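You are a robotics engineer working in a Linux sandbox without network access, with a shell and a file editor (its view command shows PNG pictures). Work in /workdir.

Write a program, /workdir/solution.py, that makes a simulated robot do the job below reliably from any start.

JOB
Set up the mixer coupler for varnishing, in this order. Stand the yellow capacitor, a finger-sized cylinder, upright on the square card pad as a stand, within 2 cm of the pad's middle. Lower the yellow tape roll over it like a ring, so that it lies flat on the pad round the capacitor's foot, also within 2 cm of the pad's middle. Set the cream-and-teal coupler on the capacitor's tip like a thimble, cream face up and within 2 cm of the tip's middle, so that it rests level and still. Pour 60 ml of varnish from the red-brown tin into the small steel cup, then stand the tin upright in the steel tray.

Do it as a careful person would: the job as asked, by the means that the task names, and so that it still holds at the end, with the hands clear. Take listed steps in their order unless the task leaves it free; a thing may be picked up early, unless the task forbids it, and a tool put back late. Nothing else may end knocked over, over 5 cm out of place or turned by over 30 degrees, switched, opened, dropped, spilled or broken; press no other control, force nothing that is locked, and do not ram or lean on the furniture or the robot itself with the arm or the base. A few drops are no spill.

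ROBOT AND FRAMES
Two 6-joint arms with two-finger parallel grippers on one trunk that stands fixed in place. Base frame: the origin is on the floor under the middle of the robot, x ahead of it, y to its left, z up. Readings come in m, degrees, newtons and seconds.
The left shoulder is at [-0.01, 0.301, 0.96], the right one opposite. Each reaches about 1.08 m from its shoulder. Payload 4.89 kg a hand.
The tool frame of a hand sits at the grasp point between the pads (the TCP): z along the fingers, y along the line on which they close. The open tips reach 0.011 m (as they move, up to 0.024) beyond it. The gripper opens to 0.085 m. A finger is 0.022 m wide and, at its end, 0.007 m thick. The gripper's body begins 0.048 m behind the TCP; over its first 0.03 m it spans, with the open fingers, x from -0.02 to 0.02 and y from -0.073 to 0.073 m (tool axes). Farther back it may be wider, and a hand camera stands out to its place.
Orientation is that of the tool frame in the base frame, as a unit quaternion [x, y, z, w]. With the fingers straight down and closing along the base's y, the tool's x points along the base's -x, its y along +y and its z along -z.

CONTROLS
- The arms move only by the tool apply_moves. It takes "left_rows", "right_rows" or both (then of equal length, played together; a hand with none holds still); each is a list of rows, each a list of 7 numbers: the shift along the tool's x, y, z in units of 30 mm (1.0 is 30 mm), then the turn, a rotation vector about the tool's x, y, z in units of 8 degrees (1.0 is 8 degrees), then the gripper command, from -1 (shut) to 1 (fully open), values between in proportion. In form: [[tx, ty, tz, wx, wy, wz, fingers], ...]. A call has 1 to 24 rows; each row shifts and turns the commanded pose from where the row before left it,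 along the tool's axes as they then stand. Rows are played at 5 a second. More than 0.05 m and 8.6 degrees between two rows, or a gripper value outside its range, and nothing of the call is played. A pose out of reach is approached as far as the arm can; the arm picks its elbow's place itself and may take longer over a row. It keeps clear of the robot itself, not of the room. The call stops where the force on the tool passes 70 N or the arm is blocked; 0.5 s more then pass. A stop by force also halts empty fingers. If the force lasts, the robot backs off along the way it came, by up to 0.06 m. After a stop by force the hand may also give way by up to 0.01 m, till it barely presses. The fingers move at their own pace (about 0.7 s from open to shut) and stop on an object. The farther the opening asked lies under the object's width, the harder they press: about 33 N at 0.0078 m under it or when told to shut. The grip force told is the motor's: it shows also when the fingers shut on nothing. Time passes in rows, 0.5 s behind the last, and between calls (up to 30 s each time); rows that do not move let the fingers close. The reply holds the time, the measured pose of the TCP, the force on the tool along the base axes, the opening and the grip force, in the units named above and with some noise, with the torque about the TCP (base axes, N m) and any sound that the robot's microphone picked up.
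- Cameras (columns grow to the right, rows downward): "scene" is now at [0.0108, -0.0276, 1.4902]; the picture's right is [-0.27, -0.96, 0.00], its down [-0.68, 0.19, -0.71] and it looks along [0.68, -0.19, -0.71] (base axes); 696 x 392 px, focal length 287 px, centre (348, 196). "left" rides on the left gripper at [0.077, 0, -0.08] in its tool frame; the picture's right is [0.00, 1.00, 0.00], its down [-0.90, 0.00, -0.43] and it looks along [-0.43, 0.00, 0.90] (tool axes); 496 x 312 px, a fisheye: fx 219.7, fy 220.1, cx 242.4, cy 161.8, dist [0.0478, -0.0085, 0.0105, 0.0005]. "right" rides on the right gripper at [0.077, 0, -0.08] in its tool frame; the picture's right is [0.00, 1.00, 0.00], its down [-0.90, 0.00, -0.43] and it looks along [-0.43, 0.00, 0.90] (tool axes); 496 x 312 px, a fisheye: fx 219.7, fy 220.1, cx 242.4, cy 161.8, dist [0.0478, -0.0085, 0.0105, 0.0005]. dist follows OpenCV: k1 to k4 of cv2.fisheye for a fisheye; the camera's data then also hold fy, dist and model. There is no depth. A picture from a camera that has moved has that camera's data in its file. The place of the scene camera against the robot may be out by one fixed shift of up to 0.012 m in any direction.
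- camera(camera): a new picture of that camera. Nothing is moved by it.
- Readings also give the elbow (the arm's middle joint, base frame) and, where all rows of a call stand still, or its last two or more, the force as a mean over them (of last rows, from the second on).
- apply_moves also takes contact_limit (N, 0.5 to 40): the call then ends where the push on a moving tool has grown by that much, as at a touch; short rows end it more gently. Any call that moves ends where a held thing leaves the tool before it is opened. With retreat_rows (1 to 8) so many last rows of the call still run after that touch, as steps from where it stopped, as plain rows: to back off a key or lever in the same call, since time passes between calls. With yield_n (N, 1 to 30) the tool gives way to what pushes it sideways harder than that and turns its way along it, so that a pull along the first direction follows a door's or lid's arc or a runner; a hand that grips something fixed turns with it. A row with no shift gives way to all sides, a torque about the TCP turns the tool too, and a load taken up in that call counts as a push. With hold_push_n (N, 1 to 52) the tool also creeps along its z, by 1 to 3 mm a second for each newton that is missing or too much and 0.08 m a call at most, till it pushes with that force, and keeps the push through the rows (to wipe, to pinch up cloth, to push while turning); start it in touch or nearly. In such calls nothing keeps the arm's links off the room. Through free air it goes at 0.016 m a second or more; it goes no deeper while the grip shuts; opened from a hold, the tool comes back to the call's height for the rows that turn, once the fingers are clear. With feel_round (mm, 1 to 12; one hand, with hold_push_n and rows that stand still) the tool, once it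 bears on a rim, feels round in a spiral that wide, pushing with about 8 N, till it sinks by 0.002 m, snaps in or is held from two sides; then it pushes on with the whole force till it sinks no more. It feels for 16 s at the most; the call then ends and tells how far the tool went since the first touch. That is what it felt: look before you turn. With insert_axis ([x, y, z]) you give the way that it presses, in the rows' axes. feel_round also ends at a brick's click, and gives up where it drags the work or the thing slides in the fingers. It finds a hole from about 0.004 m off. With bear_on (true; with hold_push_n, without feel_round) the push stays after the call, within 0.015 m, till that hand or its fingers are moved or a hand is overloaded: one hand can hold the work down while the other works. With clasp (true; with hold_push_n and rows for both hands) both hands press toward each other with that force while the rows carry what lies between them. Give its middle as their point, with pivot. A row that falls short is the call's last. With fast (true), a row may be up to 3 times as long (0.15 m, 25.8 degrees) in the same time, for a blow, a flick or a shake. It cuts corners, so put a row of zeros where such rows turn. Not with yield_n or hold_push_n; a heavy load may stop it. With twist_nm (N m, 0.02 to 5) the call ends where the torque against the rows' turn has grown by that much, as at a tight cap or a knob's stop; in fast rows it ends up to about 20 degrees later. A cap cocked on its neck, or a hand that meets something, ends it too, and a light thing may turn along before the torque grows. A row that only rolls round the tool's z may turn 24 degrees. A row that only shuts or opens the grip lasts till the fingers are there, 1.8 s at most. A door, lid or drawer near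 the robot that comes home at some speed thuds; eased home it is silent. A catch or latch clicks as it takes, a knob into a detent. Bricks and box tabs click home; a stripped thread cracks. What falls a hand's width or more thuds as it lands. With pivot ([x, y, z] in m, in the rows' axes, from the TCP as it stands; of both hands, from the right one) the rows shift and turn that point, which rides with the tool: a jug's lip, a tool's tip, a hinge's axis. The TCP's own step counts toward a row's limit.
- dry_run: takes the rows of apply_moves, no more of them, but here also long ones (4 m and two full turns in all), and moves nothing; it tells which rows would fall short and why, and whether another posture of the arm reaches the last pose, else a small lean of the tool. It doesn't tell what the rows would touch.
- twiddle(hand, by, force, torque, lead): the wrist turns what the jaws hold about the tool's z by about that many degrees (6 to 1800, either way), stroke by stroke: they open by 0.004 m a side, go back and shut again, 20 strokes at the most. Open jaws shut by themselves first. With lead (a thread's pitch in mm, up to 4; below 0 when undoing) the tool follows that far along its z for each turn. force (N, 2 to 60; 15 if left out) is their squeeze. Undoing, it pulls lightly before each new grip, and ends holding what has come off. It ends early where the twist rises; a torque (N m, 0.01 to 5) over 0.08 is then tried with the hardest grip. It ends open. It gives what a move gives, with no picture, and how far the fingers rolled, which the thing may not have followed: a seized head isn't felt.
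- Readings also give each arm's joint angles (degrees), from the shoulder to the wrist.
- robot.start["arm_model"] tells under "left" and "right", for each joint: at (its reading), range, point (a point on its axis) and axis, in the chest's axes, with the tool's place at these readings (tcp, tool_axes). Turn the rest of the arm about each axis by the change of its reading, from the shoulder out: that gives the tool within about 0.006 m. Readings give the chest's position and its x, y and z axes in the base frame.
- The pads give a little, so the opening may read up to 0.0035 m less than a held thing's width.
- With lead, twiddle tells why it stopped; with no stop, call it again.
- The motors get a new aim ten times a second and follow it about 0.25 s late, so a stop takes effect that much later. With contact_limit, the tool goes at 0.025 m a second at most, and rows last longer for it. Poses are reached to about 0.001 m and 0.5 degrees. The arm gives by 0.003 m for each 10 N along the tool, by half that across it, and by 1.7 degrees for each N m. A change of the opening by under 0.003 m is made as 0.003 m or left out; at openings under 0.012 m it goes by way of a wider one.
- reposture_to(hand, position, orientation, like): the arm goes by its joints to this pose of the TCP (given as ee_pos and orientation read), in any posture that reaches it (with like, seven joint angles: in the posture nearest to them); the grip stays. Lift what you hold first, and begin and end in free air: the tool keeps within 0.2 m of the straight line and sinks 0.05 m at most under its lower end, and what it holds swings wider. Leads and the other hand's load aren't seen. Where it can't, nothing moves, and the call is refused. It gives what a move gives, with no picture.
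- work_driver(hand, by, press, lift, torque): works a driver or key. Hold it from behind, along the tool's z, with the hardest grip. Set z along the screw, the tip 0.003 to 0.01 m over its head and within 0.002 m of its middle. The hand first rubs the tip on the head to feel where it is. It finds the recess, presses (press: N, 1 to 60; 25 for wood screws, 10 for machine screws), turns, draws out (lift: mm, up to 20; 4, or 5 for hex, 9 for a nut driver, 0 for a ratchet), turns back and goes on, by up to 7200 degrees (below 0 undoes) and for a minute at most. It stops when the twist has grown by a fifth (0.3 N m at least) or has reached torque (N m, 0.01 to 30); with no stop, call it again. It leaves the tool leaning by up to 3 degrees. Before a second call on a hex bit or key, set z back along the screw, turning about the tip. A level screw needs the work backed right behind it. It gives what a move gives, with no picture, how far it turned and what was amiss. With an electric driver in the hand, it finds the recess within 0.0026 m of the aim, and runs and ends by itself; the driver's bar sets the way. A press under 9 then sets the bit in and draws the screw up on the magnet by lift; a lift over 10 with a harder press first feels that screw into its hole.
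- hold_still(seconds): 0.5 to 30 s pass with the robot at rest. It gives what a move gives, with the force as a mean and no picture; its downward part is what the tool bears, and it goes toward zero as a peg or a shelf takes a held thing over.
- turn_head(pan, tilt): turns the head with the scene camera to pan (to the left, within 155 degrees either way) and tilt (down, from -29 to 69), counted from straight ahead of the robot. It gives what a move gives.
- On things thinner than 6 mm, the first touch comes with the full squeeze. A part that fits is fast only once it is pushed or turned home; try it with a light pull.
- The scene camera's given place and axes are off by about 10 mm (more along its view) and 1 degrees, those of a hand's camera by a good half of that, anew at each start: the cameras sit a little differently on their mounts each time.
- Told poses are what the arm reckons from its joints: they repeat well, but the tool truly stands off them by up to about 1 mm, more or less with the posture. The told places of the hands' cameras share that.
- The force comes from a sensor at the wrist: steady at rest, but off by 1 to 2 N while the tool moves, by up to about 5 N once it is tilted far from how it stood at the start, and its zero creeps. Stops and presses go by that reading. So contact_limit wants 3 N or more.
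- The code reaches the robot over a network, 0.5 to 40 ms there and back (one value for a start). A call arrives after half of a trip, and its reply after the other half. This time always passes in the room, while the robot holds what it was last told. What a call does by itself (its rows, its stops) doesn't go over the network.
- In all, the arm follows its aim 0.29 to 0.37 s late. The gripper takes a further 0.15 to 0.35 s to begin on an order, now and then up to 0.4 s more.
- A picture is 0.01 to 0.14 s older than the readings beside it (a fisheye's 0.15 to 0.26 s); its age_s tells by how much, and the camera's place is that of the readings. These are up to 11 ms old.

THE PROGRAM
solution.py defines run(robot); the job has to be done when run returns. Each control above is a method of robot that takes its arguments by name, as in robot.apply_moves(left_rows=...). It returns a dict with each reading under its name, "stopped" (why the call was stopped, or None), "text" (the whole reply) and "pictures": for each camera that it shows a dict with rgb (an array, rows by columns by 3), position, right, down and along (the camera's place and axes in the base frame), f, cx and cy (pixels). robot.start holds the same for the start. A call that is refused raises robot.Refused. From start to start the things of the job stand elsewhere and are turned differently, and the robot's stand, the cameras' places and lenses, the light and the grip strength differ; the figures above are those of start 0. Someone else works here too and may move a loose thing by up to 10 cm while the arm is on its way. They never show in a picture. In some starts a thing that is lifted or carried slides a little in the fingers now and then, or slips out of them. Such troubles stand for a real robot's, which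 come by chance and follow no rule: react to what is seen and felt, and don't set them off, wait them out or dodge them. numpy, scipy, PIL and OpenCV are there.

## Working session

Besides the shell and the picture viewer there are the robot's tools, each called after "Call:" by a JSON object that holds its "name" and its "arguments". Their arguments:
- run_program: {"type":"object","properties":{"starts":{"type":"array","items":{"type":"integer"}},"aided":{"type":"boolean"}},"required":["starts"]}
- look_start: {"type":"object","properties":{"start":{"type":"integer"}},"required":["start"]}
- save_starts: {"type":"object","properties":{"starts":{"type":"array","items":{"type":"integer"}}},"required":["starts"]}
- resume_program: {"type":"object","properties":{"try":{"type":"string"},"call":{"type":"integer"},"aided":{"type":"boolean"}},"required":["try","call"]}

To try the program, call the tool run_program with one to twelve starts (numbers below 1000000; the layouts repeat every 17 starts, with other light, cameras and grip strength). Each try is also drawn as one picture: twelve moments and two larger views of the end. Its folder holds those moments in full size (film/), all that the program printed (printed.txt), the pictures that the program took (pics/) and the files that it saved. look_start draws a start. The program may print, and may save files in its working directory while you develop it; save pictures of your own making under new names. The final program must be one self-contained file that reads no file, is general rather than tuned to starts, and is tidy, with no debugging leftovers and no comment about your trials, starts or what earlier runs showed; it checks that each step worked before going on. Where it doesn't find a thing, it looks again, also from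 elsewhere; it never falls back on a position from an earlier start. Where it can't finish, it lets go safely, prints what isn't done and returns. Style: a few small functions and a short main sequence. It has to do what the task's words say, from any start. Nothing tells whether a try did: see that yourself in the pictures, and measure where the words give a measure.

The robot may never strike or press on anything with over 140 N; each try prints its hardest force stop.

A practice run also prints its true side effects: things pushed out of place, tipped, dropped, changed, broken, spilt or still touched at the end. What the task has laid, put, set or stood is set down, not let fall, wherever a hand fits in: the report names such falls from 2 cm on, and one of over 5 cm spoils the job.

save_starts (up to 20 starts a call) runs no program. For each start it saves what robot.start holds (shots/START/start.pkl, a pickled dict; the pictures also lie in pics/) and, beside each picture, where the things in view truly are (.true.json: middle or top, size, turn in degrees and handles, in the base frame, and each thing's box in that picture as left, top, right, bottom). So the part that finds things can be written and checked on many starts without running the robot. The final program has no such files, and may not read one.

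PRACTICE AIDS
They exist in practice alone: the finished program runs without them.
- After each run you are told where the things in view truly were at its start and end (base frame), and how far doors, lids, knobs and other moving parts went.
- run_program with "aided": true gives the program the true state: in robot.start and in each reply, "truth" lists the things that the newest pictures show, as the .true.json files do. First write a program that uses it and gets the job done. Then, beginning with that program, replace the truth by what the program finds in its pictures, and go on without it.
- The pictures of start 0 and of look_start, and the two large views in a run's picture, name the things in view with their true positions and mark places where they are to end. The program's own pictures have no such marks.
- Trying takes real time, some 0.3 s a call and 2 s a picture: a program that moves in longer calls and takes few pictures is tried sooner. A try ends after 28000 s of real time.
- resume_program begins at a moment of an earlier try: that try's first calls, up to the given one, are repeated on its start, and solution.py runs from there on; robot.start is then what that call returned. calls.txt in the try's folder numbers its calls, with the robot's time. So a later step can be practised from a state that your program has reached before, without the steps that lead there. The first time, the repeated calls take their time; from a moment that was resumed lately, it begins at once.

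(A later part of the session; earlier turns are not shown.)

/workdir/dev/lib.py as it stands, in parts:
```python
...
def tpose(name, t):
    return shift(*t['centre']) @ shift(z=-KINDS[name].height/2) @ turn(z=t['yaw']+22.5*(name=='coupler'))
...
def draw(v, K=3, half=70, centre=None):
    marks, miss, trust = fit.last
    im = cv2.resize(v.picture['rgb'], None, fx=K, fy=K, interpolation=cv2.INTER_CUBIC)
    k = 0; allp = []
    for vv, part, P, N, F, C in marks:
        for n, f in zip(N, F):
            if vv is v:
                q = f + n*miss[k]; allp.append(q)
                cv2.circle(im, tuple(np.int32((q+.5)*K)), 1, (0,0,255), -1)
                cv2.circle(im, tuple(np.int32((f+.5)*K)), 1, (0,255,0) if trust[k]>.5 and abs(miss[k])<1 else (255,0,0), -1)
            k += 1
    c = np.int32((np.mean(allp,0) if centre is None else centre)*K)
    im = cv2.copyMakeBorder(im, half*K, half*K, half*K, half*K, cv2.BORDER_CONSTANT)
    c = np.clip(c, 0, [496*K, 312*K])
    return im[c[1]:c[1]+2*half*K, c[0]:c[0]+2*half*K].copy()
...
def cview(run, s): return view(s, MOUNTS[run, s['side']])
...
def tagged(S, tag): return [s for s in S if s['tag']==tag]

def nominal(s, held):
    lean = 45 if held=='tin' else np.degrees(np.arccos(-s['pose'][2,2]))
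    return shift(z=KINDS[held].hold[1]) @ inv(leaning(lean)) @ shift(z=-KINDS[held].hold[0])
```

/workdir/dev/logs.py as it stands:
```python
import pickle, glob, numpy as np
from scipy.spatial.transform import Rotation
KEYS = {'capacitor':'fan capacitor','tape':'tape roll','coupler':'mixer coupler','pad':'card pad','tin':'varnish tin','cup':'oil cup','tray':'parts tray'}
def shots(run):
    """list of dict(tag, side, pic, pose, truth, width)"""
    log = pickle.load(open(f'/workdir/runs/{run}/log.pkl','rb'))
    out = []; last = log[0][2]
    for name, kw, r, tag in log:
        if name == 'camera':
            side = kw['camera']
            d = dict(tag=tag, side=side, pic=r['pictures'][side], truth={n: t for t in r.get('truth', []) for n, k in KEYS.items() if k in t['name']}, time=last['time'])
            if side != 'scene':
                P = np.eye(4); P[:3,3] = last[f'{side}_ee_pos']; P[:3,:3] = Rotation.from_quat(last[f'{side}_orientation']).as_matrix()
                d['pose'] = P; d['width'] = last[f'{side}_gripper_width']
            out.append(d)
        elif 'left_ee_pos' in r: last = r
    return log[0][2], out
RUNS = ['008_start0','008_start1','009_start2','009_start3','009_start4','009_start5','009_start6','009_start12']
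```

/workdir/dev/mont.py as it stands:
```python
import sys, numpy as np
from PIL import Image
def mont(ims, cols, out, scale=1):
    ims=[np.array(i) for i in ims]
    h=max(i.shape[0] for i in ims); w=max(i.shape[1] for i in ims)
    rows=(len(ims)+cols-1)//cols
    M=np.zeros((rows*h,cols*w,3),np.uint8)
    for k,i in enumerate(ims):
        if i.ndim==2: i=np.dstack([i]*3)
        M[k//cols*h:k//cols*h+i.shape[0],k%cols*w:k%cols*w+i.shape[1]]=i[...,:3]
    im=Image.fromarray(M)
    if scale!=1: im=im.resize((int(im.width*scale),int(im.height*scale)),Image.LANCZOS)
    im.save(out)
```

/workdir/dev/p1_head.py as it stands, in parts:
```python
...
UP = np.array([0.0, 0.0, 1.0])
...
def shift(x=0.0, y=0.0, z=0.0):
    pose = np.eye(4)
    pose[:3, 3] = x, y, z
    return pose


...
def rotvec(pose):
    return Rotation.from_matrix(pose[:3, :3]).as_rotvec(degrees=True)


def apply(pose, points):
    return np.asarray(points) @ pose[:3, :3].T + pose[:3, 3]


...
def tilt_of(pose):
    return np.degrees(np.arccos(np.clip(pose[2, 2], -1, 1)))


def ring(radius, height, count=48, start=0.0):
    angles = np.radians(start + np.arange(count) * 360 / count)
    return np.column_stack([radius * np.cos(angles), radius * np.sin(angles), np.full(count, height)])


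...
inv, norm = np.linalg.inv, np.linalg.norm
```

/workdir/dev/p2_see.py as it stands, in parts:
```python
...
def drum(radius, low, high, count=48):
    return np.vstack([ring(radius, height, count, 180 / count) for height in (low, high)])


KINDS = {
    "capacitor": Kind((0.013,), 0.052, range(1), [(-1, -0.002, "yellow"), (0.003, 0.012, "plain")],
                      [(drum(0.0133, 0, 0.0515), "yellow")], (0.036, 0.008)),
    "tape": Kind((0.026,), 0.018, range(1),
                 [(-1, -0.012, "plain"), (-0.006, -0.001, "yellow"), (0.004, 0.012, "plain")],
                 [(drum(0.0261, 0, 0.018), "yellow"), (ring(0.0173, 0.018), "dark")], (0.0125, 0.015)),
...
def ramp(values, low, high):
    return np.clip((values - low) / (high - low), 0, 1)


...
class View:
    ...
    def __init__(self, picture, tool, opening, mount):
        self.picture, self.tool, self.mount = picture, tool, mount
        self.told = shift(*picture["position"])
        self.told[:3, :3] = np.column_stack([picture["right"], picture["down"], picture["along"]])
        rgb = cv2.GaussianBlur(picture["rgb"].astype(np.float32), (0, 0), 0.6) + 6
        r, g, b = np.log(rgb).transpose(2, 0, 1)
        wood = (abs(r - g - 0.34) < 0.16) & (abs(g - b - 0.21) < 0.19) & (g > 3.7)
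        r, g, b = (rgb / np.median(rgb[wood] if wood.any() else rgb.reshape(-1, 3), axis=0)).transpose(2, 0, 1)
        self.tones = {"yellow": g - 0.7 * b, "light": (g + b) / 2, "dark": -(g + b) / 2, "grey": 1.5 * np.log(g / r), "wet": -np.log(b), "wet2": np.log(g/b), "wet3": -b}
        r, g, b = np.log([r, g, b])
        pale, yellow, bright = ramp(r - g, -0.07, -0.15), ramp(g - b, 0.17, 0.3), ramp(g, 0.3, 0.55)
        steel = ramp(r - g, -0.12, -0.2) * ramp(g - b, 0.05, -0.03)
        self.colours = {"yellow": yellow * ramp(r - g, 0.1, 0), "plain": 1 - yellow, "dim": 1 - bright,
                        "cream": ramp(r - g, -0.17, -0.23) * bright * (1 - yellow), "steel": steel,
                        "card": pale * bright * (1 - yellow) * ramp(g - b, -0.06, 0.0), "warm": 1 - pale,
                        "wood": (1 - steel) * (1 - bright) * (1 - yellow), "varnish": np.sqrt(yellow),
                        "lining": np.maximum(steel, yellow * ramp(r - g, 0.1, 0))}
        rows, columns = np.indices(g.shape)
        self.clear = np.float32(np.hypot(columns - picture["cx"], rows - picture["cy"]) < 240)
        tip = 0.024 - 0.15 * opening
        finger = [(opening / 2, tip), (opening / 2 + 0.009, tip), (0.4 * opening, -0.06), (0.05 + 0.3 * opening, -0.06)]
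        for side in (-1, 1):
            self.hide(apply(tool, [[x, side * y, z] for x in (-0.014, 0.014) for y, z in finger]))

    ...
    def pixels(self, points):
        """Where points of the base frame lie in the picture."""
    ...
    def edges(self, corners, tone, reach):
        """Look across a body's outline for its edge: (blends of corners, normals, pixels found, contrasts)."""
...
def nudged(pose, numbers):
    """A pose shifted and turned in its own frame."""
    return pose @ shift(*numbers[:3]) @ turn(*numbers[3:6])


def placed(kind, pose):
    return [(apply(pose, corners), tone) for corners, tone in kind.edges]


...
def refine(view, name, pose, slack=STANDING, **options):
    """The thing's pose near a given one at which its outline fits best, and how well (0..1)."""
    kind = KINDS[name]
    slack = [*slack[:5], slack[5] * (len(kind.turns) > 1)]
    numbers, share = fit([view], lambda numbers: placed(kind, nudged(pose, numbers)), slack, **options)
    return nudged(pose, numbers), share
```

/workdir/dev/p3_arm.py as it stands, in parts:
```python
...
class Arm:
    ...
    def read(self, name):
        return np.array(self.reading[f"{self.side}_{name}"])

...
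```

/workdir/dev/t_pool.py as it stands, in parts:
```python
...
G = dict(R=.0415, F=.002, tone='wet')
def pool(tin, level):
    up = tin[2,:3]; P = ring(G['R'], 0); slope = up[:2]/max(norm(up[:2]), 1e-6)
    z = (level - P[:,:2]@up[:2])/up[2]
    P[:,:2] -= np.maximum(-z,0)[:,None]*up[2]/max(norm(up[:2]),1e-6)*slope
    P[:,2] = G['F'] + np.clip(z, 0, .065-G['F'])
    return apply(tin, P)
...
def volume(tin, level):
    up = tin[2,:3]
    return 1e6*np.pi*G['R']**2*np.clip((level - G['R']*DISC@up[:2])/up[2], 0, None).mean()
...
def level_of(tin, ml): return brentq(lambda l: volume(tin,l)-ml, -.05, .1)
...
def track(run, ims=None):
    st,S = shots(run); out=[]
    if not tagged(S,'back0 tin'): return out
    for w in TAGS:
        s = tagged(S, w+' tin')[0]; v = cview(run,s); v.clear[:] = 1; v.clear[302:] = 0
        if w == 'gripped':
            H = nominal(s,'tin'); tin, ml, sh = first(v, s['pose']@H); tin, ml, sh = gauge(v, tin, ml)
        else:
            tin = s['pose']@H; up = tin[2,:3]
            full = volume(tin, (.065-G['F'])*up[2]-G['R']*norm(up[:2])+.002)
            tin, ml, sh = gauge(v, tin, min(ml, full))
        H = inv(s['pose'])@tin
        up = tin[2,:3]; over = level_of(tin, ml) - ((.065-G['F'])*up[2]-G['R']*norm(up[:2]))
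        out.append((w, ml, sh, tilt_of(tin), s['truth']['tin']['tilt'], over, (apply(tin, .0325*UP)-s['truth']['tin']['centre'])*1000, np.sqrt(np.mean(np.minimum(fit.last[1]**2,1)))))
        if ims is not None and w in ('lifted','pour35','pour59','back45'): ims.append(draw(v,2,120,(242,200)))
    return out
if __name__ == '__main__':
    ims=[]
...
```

View /workdir/pics/m.png

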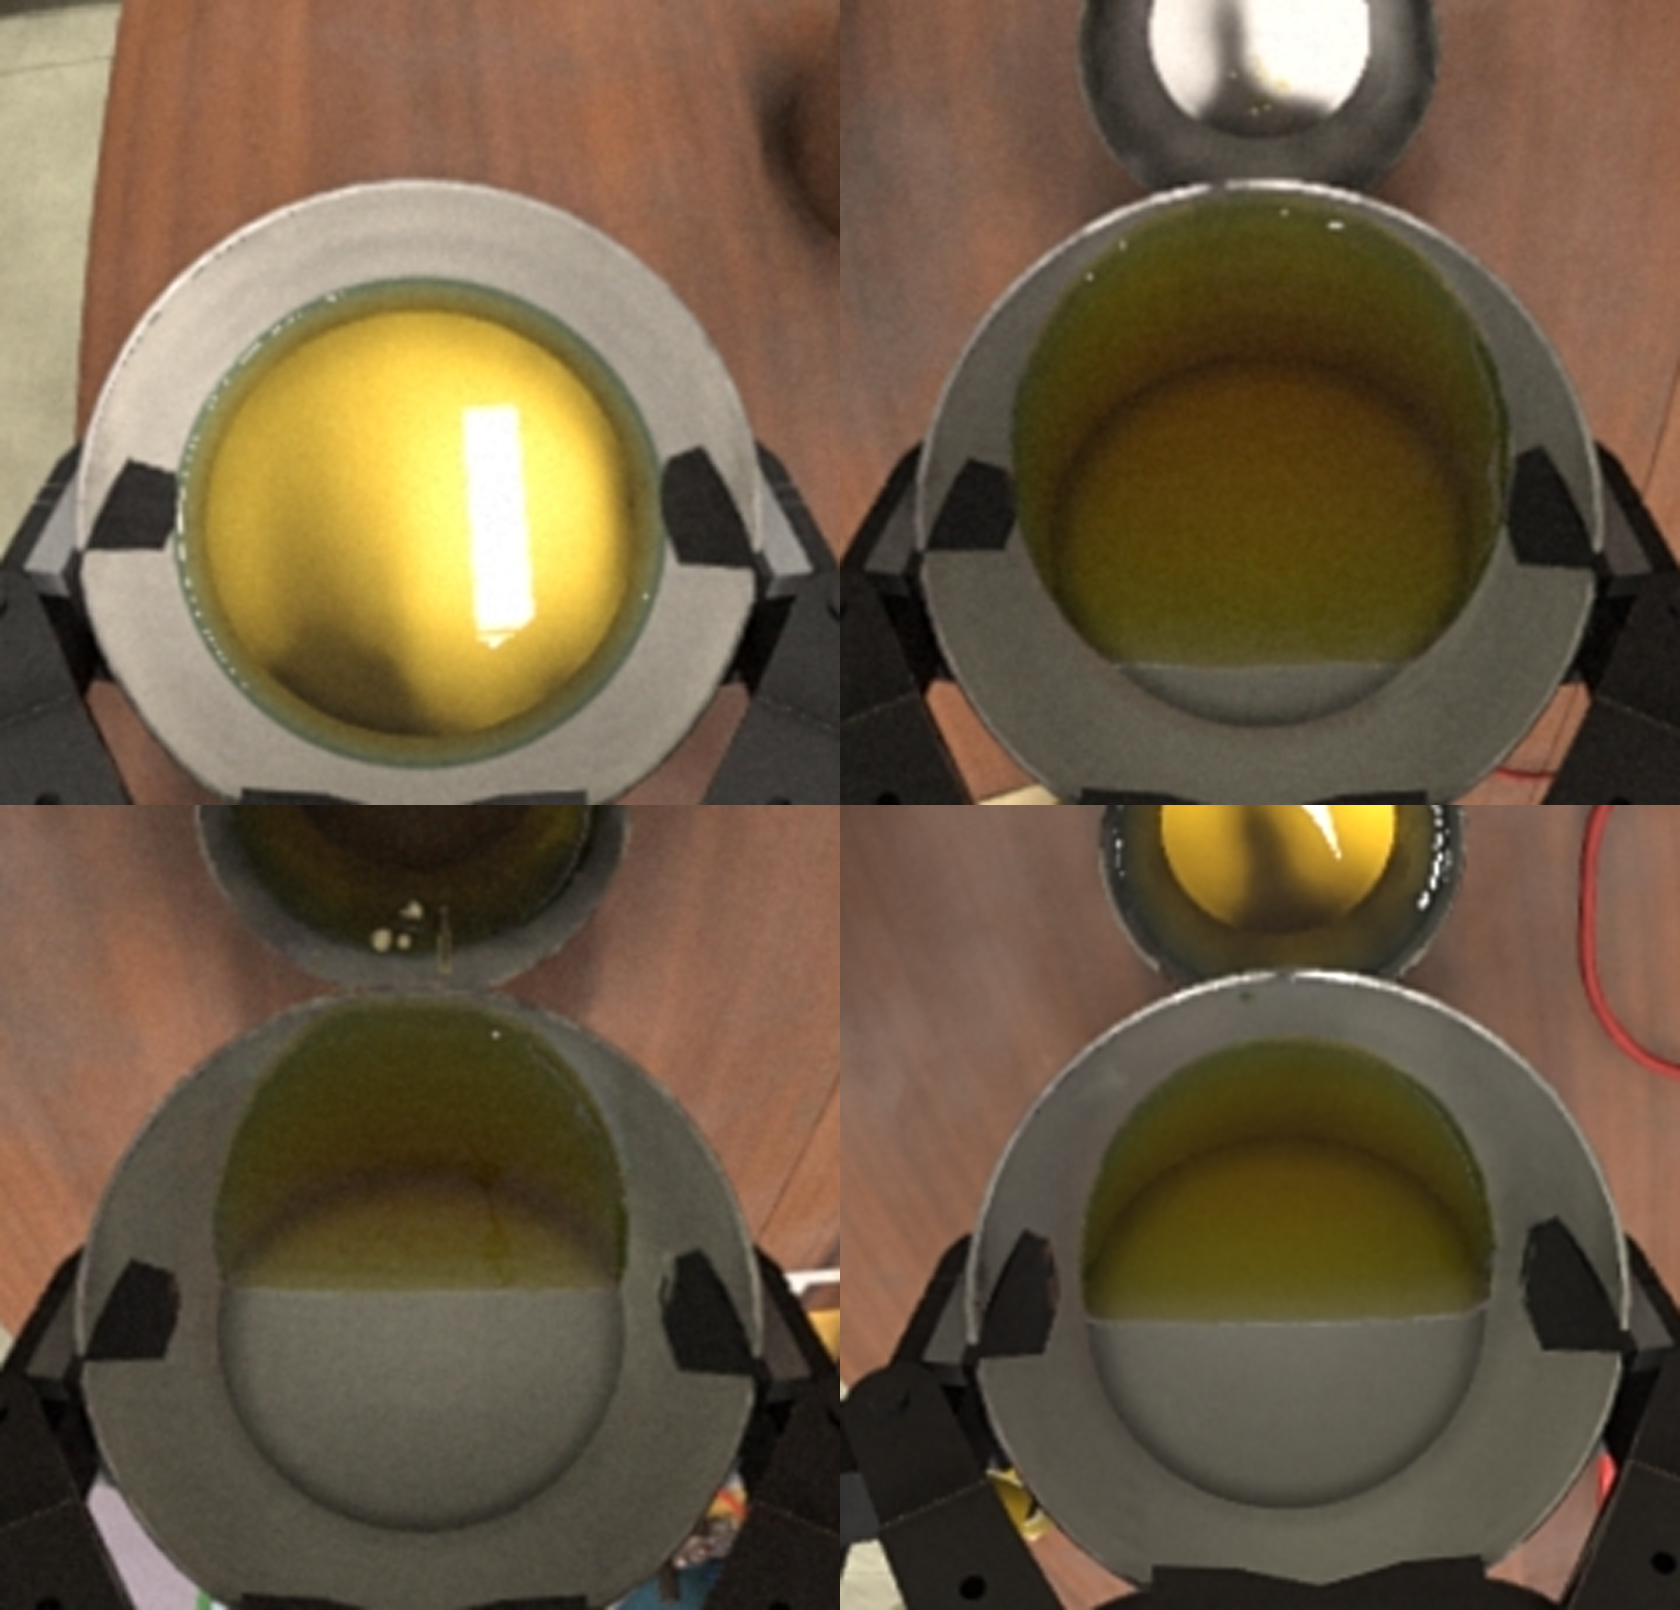

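```bash
cd /workdir/dev && sed -i 's/if centre is None else centre)\*K/if centre is None else np.array(centre))*K/' lib.py && python t_pool.py
```

```text
008_start0
  ml    101.9  101.1  156.3  157.3  148.1  147.0  144.7  115.6   88.3   65.1   50.1   51.0   48.4   53.9
  sh     0.66   0.71   0.75   0.80   0.71   0.68   0.71   0.60   0.51   0.54   0.57   0.60   0.69   0.64
  tilt    7.6    7.2    2.4    1.4   -0.1   -1.1   -1.6   -1.9   -0.5    6.9    0.8    2.0    0.1   -1.1
  over  -38.3  -38.7  -32.4  -32.9  -19.3   -6.6   -0.9   -0.5    0.7    5.1    0.4  -12.6  -53.3  -50.1
008_start1
  ml    126.0  125.0   96.8   96.3  128.8  119.8  120.3  115.0   87.0   69.0   53.6   50.7   58.2   20.7
  sh     0.83   0.82   0.71   0.74   0.83   0.83   0.87   0.79   0.75   0.67   0.62   0.73   0.84   0.60
  tilt    0.3    0.3    3.6    4.0   -1.0   -1.0   -2.2   -1.7   -2.8   -1.5   -1.3    0.2    0.2    5.3
  over  -39.5  -39.7  -42.4  -42.2  -23.6  -10.8   -5.2   -0.5   -1.4   -0.1   -0.3  -14.2  -52.1  -55.0
009_start2
  ml     95.8   95.3  119.8  121.1  121.5  116.5  116.8  117.3   95.3   70.2   53.9   55.7   54.5   43.3
  sh     0.75   0.72   0.72   0.77   0.71   0.66   0.61   0.55   0.50   0.57   0.57   0.58   0.75   0.50
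  tilt    3.9    4.1   -0.6   -1.1   -0.2   -1.7   -3.2   -2.9   -0.6    0.6    2.9    2.4   -0.7   -4.1
  over  -42.3  -42.3  -39.8  -40.0  -25.9  -13.9   -8.7   -2.8    0.3    0.3    1.4  -12.8  -51.9  -54.3
009_start3
  ml    143.1  143.7  145.3  112.2  144.4  134.9  138.5  115.9   89.0   65.1   55.1   51.6   56.0   40.0
  sh     0.82   0.72   0.80   0.67   0.80   0.74   0.72   0.75   0.76   0.72   0.62   0.74   0.87   0.65
  tilt    0.9    1.5    0.5    5.1    0.1   -2.1   -0.6   -2.1   -5.0   -1.4   -1.8    2.6    0.7    2.2
  over  -35.9  -35.3  -35.8  -38.4  -19.9   -9.5   -0.9   -0.6   -2.8   -0.8   -0.3  -12.0  -52.2  -54.0
009_start4
  ml    125.8  123.9  121.6  124.0  104.2  111.0  143.3  116.8   89.8   67.9   52.8   52.4   58.8   13.4
  sh     0.77   0.75   0.70   0.67   0.57   0.59   0.73   0.68   0.70   0.70   0.72   0.71   0.87   0.47
  tilt    4.3    3.8    4.2    3.7    1.8    5.1   -1.1   -2.0   -3.5   -1.5   -0.9    4.4    0.6    3.4
  over  -36.5  -37.2  -37.4  -37.3  -25.2   -6.5   -0.7   -0.4   -1.4   -0.3   -0.2  -10.3  -51.7  -58.0
009_start6
  ml    108.8  110.7  107.5  100.2  129.8  122.8  124.8  115.7   88.0   66.8   53.6   51.4   50.2   53.8
  sh     0.64   0.55   0.63   0.68   0.74   0.64   0.67   0.62   0.56   0.57   0.57   0.57   0.87   0.67
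  tilt    3.6    3.7    4.6    4.4   -0.9   -2.0   -2.7   -2.2   -2.1   -1.7   -2.2    0.6    0.8    0.4
  over  -40.2  -39.8  -39.7  -41.2  -23.3  -11.2   -5.0   -0.7   -0.6   -0.7   -0.9  -13.7  -53.1  -52.8
```

View /workdir/pics/m.png

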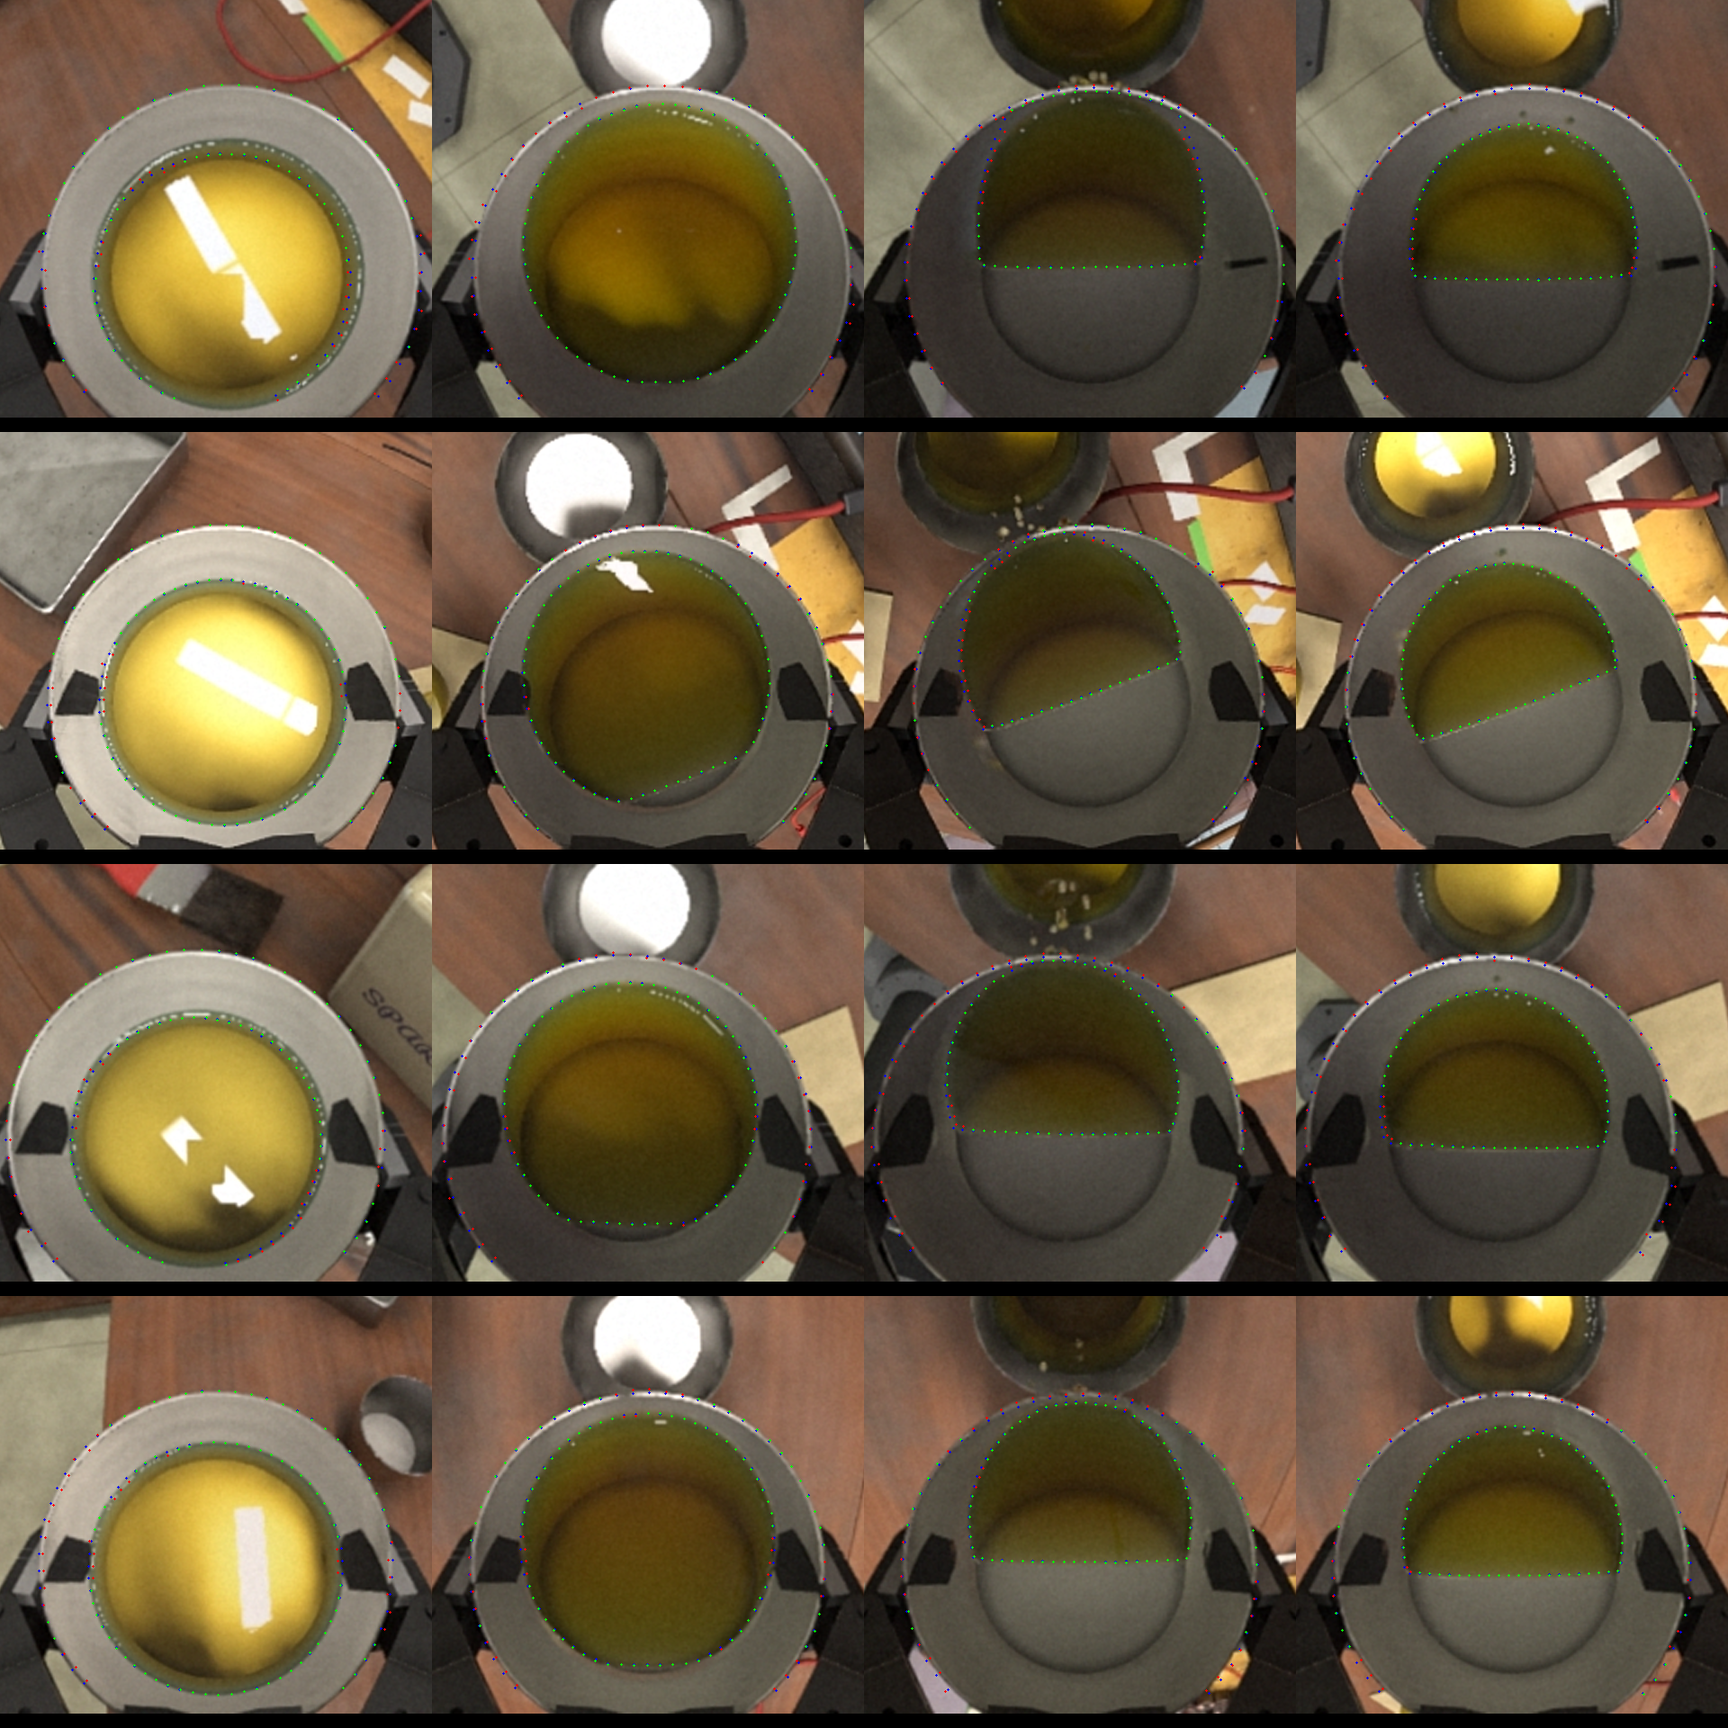

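```bash
cd /workdir/dev && sed -i 's|"wet3": -b}|"wet3": -b, "blue": np.log(b*b/r/g)*.5, "glint": np.log(g+b)*.5}|' p2_see.py && cat > t_pool2.py <<'EOF'
from t_pool import *
import t_pool
DATA = {}
for run in ['008_start1','009_start3','009_start4','009_start6']:
    st,S = shots(run); DATA[run] = []
    for w in ['pour20','pour35','pour48','pour54','pour59','pour63','back45']:
        s = tagged(S, w+' tin')[0]; v = cview(run,s); v.clear[:] = 1; v.clear[302:] = 0
        DATA[run].append((w, s, v))
def joint(run, tones, wet):
    D = DATA[run]; H0 = nominal(D[0][1],'tin'); c = shift(z=.043)
    G['tone'] = wet; KINDS['tin'].edges = [(ring(.0426,.065), t) for t in tones]
    ml = {'008_start1':122,'009_start3':140,'009_start4':143,'009_start6':125}[run]
    mls = [ml,ml,116,88,67,53,52]
    lv = [level_of(s['pose']@H0, m) for (w,s,v),m in zip(D,mls)]
    slack = np.array([.003,.002,.003,1,1,.002,.003,.0005]+[.004]*len(D))
    def bodies(x, i):
        G['R'] = .0415+x[5]; G['F'] = .002+x[6]
        tin = D[i][1]['pose']@nudged(H0@c, [*x[:5],0])@inv(c)
        return [(apply(tin, ring(.0426+(x[7] if t!='blue' else 0),.065)), t) for t in tones] + [(pool(tin, lv[i]+x[8+i]), wet)], tin
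    x = np.zeros(len(slack))
    for reach in (.006,.003,.0015,0,0):
        marks = [(i, k, *D[i][2].edges(*b, reach)) for i in range(len(D)) for k,b in enumerate(bodies(x*slack,i)[0])]
        trust = ramp(np.concatenate([m[-1] for m in marks]), .03,.15)
        def miss(x):
            B = [bodies(x*slack,i)[0] for i in range(len(D))]
            return np.concatenate([((D[i][2].pixels(bl@B[i][k][0])-f)*n).sum(1) for i,k,bl,n,f,_ in marks])
        x = least_squares(lambda x: np.append(miss(x)*trust, x), x, loss='cauchy', f_scale=.5+250*reach, xtol=1e-3, ftol=1e-4).x
    m = miss(x); part = np.concatenate([[k]*len(n) for i,k,bl,n,f,_ in marks]); x = x*slack
    sh = [round(float(np.mean((trust*(abs(m)<1))[part==k])),2) for k in range(len(tones)+1)]
    vols = [round(volume(bodies(x,i)[1], lv[i]+x[8+i]),1) for i in range(len(D))]
    print(run, tones, wet, 'xyz', np.round(x[:3]*1000,1), 'rot', np.round(x[3:5],1), 'R %.1f F %.1f dr %.2f' % (G['R']*1000, G['F']*1000, x[7]*1000), sh, [float(v) for v in vols])
    G['R']=.0415; G['F']=.002
if __name__ == '__main__':
  for tones, wet in [(('blue','glint'),'wet'),(('blue','glint'),'wet2')]:
    for run in DATA: joint(run, tones, wet)
EOF
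python t_pool2.py
```

```text
008_start1 ('blue', 'glint') wet xyz [-1.7 -0.1  1.8] rot [-0.2 -0.6] R 40.9 F 2.1 dr 0.15 [0.58, 0.64, 0.83] [137.2, 119.3, 113.4, 84.2, 67.1, 49.4, 50.4]
009_start3 ('blue', 'glint') wet xyz [-1.7 -0.6 -0. ] rot [ 0.1 -1. ] R 39.2 F 6.8 dr 0.14 [0.55, 0.55, 0.84] [146.0, 123.6, 102.0, 76.3, 59.5, 49.6, 48.8]
009_start4 ('blue', 'glint') wet xyz [0.1 0.3 0.4] rot [ 0.1 -0.8] R 40.1 F 4.1 dr 0.16 [0.51, 0.61, 0.82] [158.1, 137.2, 109.2, 83.5, 64.6, 50.9, 49.0]
009_start6 ('blue', 'glint') wet xyz [-0.9  0.8  0.9] rot [-0.2  0.2] R 40.0 F 3.0 dr 0.13 [0.43, 0.65, 0.72] [139.3, 119.4, 108.2, 83.2, 64.1, 47.2, 50.2]
008_start1 ('blue', 'glint') wet2 xyz [-1.8 -0.1  1.9] rot [-0.1 -0.3] R 40.7 F 2.3 dr 0.14 [0.55, 0.63, 0.81] [94.2, 117.0, 111.7, 83.0, 65.9, 48.7, 49.4]
009_start3 ('blue', 'glint') wet2 xyz [-1.8 -0.6  0. ] rot [ 0.  -0.2] R 40.6 F 1.0 dr 0.14 [0.55, 0.55, 0.84] [129.3, 136.2, 112.9, 84.2, 64.8, 54.8, 53.5]
009_start4 ('blue', 'glint') wet2 xyz [-0.1  0.3  0.5] rot [ 0.3 -0.1] R 40.1 F 4.1 dr 0.14 [0.49, 0.59, 0.83] [116.0, 134.5, 107.9, 82.5, 63.9, 49.8, 48.2]
009_start6 ('blue', 'glint') wet2 xyz [-1.   0.8  1.1] rot [-0.3  2.2] R 39.4 F 3.4 dr 0.12 [0.44, 0.65, 0.66] [103.7, 117.2, 105.0, 79.6, 60.6, 48.2, 47.4]
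```

```bash
cd /workdir/dev && cat > t_cup.py <<'EOF'
from lib import *
ims=[]
for run in ['008_start0','009_start2','009_start6']:
    st,S = shots(run)
    for w in ['pour35','pour54','pour63','back45']:
        s = tagged(S, w+' tin')[0]; v = cview(run,s); c = np.int32(v.pixels(apply(tpose('cup',s['truth']['cup']), .045*UP)))
        sl = (slice(max(c[1]-60,0),c[1]+60), slice(c[0]-70,c[0]+70))
        a = np.uint8(255*(s['pic']['rgb'][sl]/255)**.6); b = np.uint8(255*ramp(v.tones['wet2'][sl],-.3,.8))
        ims.append(cv2.resize(np.vstack([a,np.dstack([b]*3)]),None,fx=2.4,fy=2.4,interpolation=cv2.INTER_CUBIC))
mont(ims,6,'../pics/m.png')
EOF
python t_cup.py
```

```text
(no output)
```

View /workdir/pics/m.png

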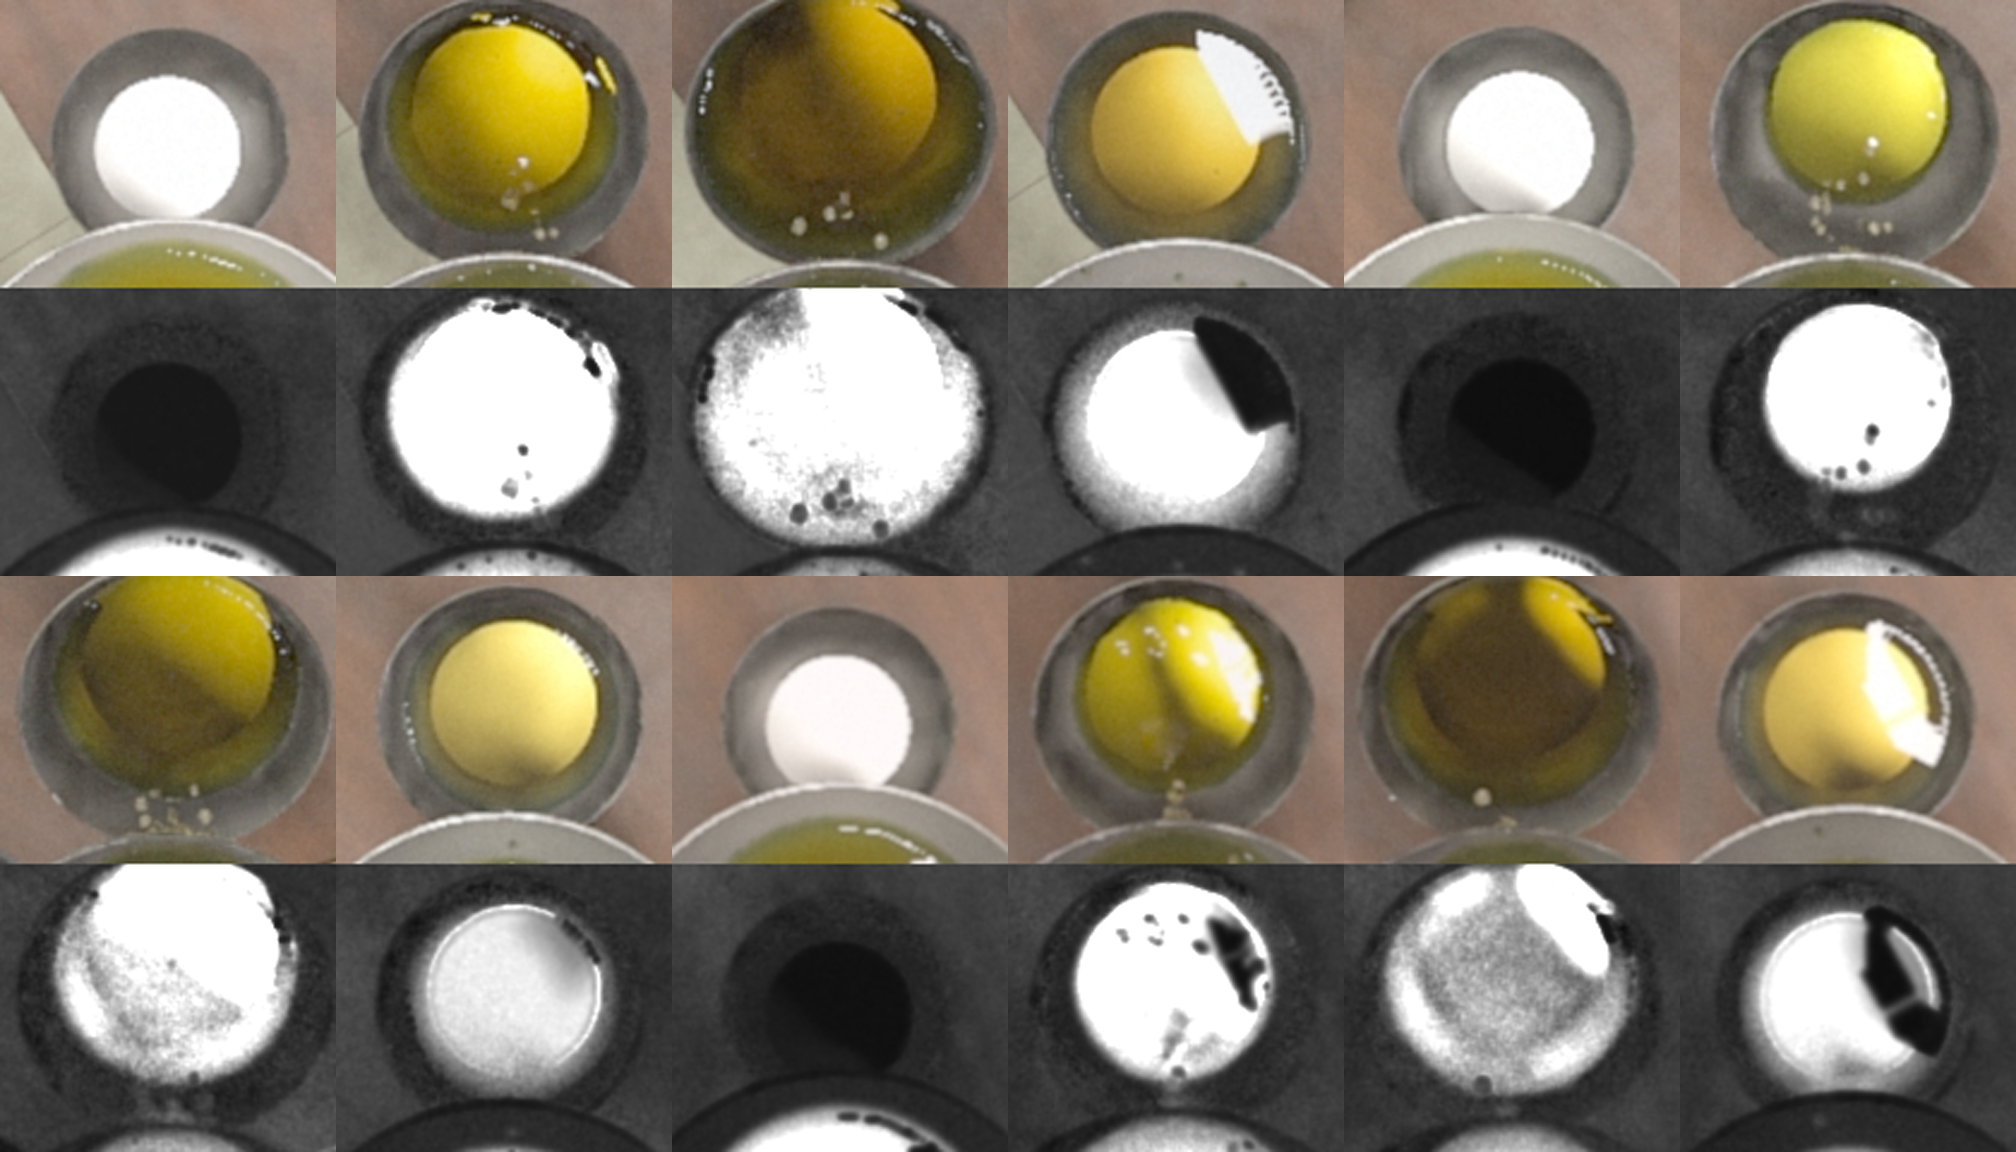

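```bash
cd /workdir/dev && grep -h -A14 "^pour " ../runs/009_start2/out.txt | head -20; cat > t_pool3.py <<'EOF'
from t_pool import *
import time
G.update(R=.0405, F=.0025)
def gauge(v, tin, rims=('blue','glint'), slack=(.003,.001,.003,1,2,0)):
    c = shift(z=.043)
    KINDS['tin'].edges = [(drum(.0427,.06,.065), t) for t in rims]
    tin, _ = refine(v, 'tin', tin, slack=(.004,.002,.004,0,0,0), reaches=(.008,.004,.002,0))
    levels = np.arange(level_of(tin,3), level_of(tin,190), .001)
    l0 = max(levels, key=lambda l: np.minimum(v.edges(pool(tin,l), G['tone'], 0)[3], .3).sum())
    pose = lambda x: nudged(tin@shift(z=.065), x)@shift(z=-.065)
    x, sh = fit([v], lambda x: placed(KINDS['tin'], pose(x)) + [(pool(pose(x), l0+x[6]), G['tone'])], [*slack, .005], (.004,.002,0,0))
    return pose(x), volume(pose(x), l0+x[6]), sh
TAGS = ['pour20','pour35','pour42','pour48','pour54','pour59','pour63','back45']
for tone in ('wet','wet2','wet3'):
  G['tone'] = tone; print(tone)
  for run in RUNS:
    st,S = shots(run); o=[]
    if not tagged(S,'back0 tin'): continue
    t0=time.time()
    for w in TAGS:
        s = tagged(S, w+' tin')[0]; v = cview(run,s); v.clear[:] = 1; v.clear[302:] = 0
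        v.tones['wet3'] = (v.tones['wet']+v.tones['wet2'])/2
        p = s['pose']@nominal(s,'tin')
        tin, ml, sh = gauge(v, p); up = tin[2,:3]
        over = level_of(tin, ml) - ((.065-G['F'])*up[2]-G['R']*norm(up[:2]))
        o.append(f"{ml:5.1f} {tilt_of(tin)-tilt_of(p):4.1f} {over*1000:4.1f} {sh:.2f}")
    print(run[-6:], ' |'.join(o), round((time.time()-t0)/8,2))
EOF
python t_pool3.py
```

```text
pour 0.008603320792148691 45 0
  cupnear 208.3 slid [-1.  0.  2.] tilt 2 w 0.0799 32.9
  pour0 210.5 slid [-1. -0.  2.] tilt 2 w 0.0799 31.8
  pour20 215.4 slid [-1. -0.  2.] tilt 18 w 0.0799 32.2
  pour35 219.8 slid [-1.  0.  2.] tilt 33 w 0.0799 32.3
  pour42 224.6 slid [-1. -0.  2.] tilt 40 w 0.0799 32.1
  pour48 229.0 slid [-1.  0.  2.] tilt 46 w 0.0799 32.2
  pour54 233.4 slid [-1.  0.  2.] tilt 52 w 0.0799 32.5
  pour59 237.6 slid [-2. -0.  2.] tilt 57 w 0.0799 32.0
  pour63 241.6 slid [-2. -0.  2.] tilt 61 w 0.0799 31.9
  back45 245.5 slid [-1. -1.  2.] tilt 43 w 0.0799 31.9
  back0 251.3 slid [-1. -0.  2.] tilt 2 w 0.0799 31.8
place tin 0.01 40 [ 0.276 -5.32  35.566]
  near 255.2 slid [-3.  0.  5.] tilt 5 w 0.0799 31.5
  over 258.6 slid [-3. -0.  4.] tilt 5 w 0.0799 31.5
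wet
start0 153.7  0.0 -16.7 0.75 |153.1 -0.8 -4.4 0.75 |141.2  0.8  1.4 0.77 |111.4  0.7  1.6 0.73 | 84.4  0.4  1.1 0.71 | 64.3 -0.3  0.3 0.68 | 51.0  0.1  0.5 0.61 | 50.6 -0.8 -14.5 0.79 0.11
start1 136.4 -0.6 -20.7 0.81 |118.2  1.5 -7.8 0.82 |117.0  0.4 -2.7 0.83 |110.8  0.6  1.4 0.82 | 82.7 -0.3  0.2 0.74 | 65.4  0.0  0.9 0.74 | 51.8 -0.8  0.1 0.69 | 49.8 -1.7 -15.5 0.85 0.11
start2 130.4 -2.5 -23.2 0.75 |115.3 -1.3 -11.1 0.71 |114.0 -1.8 -5.4 0.70 |113.2 -0.3  1.0 0.65 | 92.3 -2.5  0.3 0.66 | 68.7 -0.8  1.0 0.66 | 55.8 -0.2  1.5 0.60 | 55.5 -2.7 -14.9 0.69 0.11
start3 151.7  0.2 -17.1 0.77 |134.5 -0.2 -6.8 0.82 |134.4  1.5  1.0 0.75 |111.9 -0.1  1.0 0.76 | 83.9 -1.8 -0.6 0.65 | 66.5 -2.5 -0.9 0.65 | 55.2 -1.9  0.0 0.57 | 53.0 -0.2 -13.2 0.81 0.11
start4 109.9  3.3 -21.8 0.66 |139.3  0.3 -5.6 0.79 |139.6  1.4  1.9 0.78 |112.0  1.2  1.9 0.77 | 84.4 -0.4  0.4 0.71 | 66.3 -0.7  0.5 0.64 | 45.0  0.7 -0.7 0.41 | 51.0 -1.1 -14.7 0.83 0.11
start6 136.0 -0.3 -20.3 0.75 |120.9  0.5 -8.5 0.75 |121.9  0.2 -2.4 0.75 |110.9  0.4  1.1 0.74 | 84.3  0.1  0.8 0.63 | 64.6  0.3  0.7 0.49 | 52.0 -1.1 -0.2 0.54 | 51.3 -0.9 -14.6 0.77 0.11
wet2
start0 147.4  0.7 -17.3 0.73 |142.5  0.9 -4.5 0.74 |139.3 -0.3  0.2 0.78 |110.6 -0.4  0.6 0.72 | 83.9 -0.2  0.5 0.65 | 64.4 -0.4  0.3 0.67 | 50.5  0.3  0.5 0.59 | 49.7  1.2 -13.0 0.76 0.1
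start1  91.9  2.8 -25.6 0.76 |117.4  0.9 -8.5 0.80 |117.0  0.3 -2.8 0.84 |110.7  0.1  1.0 0.83 | 82.8 -0.3  0.3 0.78 | 65.5 -0.1  0.8 0.74 | 52.1 -0.8  0.2 0.69 | 49.4 -1.1 -15.0 0.85 0.11
start2  85.0  2.5 -26.9 0.64 |113.4 -2.2 -12.3 0.69 |114.3 -1.7 -5.2 0.70 |112.5 -1.6 -0.2 0.69 | 92.0 -2.3  0.3 0.65 | 68.2 -0.3  1.3 0.63 | 56.8 -1.3  1.0 0.53 | 55.4 -1.8 -14.1 0.71 0.13
start3 112.2  4.0 -20.8 0.70 |133.2 -0.6 -7.4 0.83 |132.5  0.4 -0.3 0.79 |111.4 -1.0  0.2 0.79 | 83.6 -0.7  0.2 0.68 | 66.1 -1.9 -0.4 0.65 | 54.5 -0.5  0.9 0.56 | 52.6  0.0 -13.2 0.82 0.12
start4 114.9  3.0 -21.1 0.70 |137.9  0.2 -5.9 0.81 |138.1  0.0  0.5 0.78 |111.1  0.1  0.8 0.78 | 84.3 -0.2  0.5 0.74 | 65.9 -0.1  0.8 0.63 | 44.5  1.1 -0.5 0.43 | 50.4 -0.3 -14.2 0.82 0.12
start6  90.3  4.0 -24.5 0.63 |120.3  0.3 -8.8 0.71 |121.2 -0.1 -2.8 0.79 |110.1  0.1  0.7 0.72 | 83.7 -1.0 -0.2 0.63 | 64.5  0.5  0.8 0.51 | 51.2 -0.4  0.1 0.49 | 50.7  0.3 -13.7 0.75 0.12
wet3
start0 151.3  0.3 -17.0 0.75 |150.8 -0.5 -4.5 0.75 |140.4  0.4  1.0 0.78 |111.0  0.1  1.1 0.76 | 84.2  0.4  1.1 0.71 | 64.3 -0.3  0.3 0.68 | 50.7  0.2  0.5 0.60 | 50.4 -0.1 -13.9 0.77 0.12
start1 135.5 -0.6 -20.8 0.81 |117.9  1.3 -8.0 0.83 |117.0  0.4 -2.7 0.85 |110.8  0.5  1.4 0.83 | 82.7 -0.4  0.1 0.76 | 65.5 -0.0  0.9 0.75 | 52.0 -0.9  0.1 0.69 | 49.7 -1.6 -15.4 0.85 0.13
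start2 129.2 -2.4 -23.3 0.75 |114.8 -1.6 -11.5 0.71 |114.3 -1.8 -5.3 0.72 |112.7 -1.1  0.2 0.67 | 92.0 -2.4  0.3 0.68 | 68.8 -0.8  1.0 0.66 | 55.9 -0.3  1.5 0.61 | 55.4 -2.3 -14.6 0.69 0.12
start3 150.6  0.2 -17.3 0.76 |134.0 -0.4 -7.1 0.82 |133.2  0.9  0.2 0.80 |111.7 -0.4  0.7 0.80 | 83.6 -1.1 -0.1 0.66 | 66.3 -2.3 -0.7 0.66 | 54.8 -0.9  0.7 0.55 | 52.9 -0.1 -13.2 0.82 0.12
start4 157.9 -0.9 -16.8 0.75 |138.9  0.3 -5.7 0.80 |139.3  1.2  1.7 0.78 |111.7  0.8  1.5 0.76 | 84.4 -0.4  0.4 0.72 | 66.2 -0.5  0.6 0.63 | 45.0  0.8 -0.6 0.43 | 50.9 -0.9 -14.6 0.83 0.12
start6 135.0 -0.2 -20.4 0.74 |120.6  0.4 -8.6 0.77 |121.7  0.1 -2.5 0.77 |110.7  0.4  1.1 0.73 | 84.0 -0.3  0.4 0.63 | 64.8  0.2  0.7 0.51 | 51.2 -0.5  0.0 0.51 | 51.1 -0.5 -14.3 0.75 0.13
```

```bash
cd /workdir/dev && cat > t_pool4.py <<'EOF'
exec(open('t_pool3.py').read().split("TAGS =")[0])
ims=[]
for run,w in [('009_start4','pour63'),('009_start6','pour63'),('009_start3','pour63')]:
    st,S = shots(run); s = tagged(S, w+' tin')[0]; v = cview(run,s); v.clear[:] = 1; v.clear[302:] = 0
    p = s['pose']@nominal(s,'tin'); tin, ml, sh = gauge(v, p); print(ml, sh, np.round((inv(p)@tin)[:3,3]*1000,1), np.round(rotvec(inv(p)@tin),1))
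    ims.append(draw(v,3,110,(242,215)))
    ims.append(cv2.resize(np.uint8(255*ramp(v.tones['blue'],-.1,.4))[105:,132:352],None,fx=3,fy=3))
    ims.append(cv2.resize(np.uint8(255*ramp(v.tones['glint'],-.2,.7))[105:,132:352],None,fx=3,fy=3))
mont(ims,3,'../pics/m.png',.85)
EOF
python t_pool4.py
```

```text
44.98628316493967 0.4084685742855072 [-2.9  0.   6.5] [-0.3  0.7  0. ]
51.95065231812075 0.5380079746246338 [-0.8  1.3  0.6] [ 0.4 -1.1  0. ]
55.21411776790219 0.5703585743904114 [-0.3 -0.4 -0.6] [-0.1 -1.9 -0. ]
```

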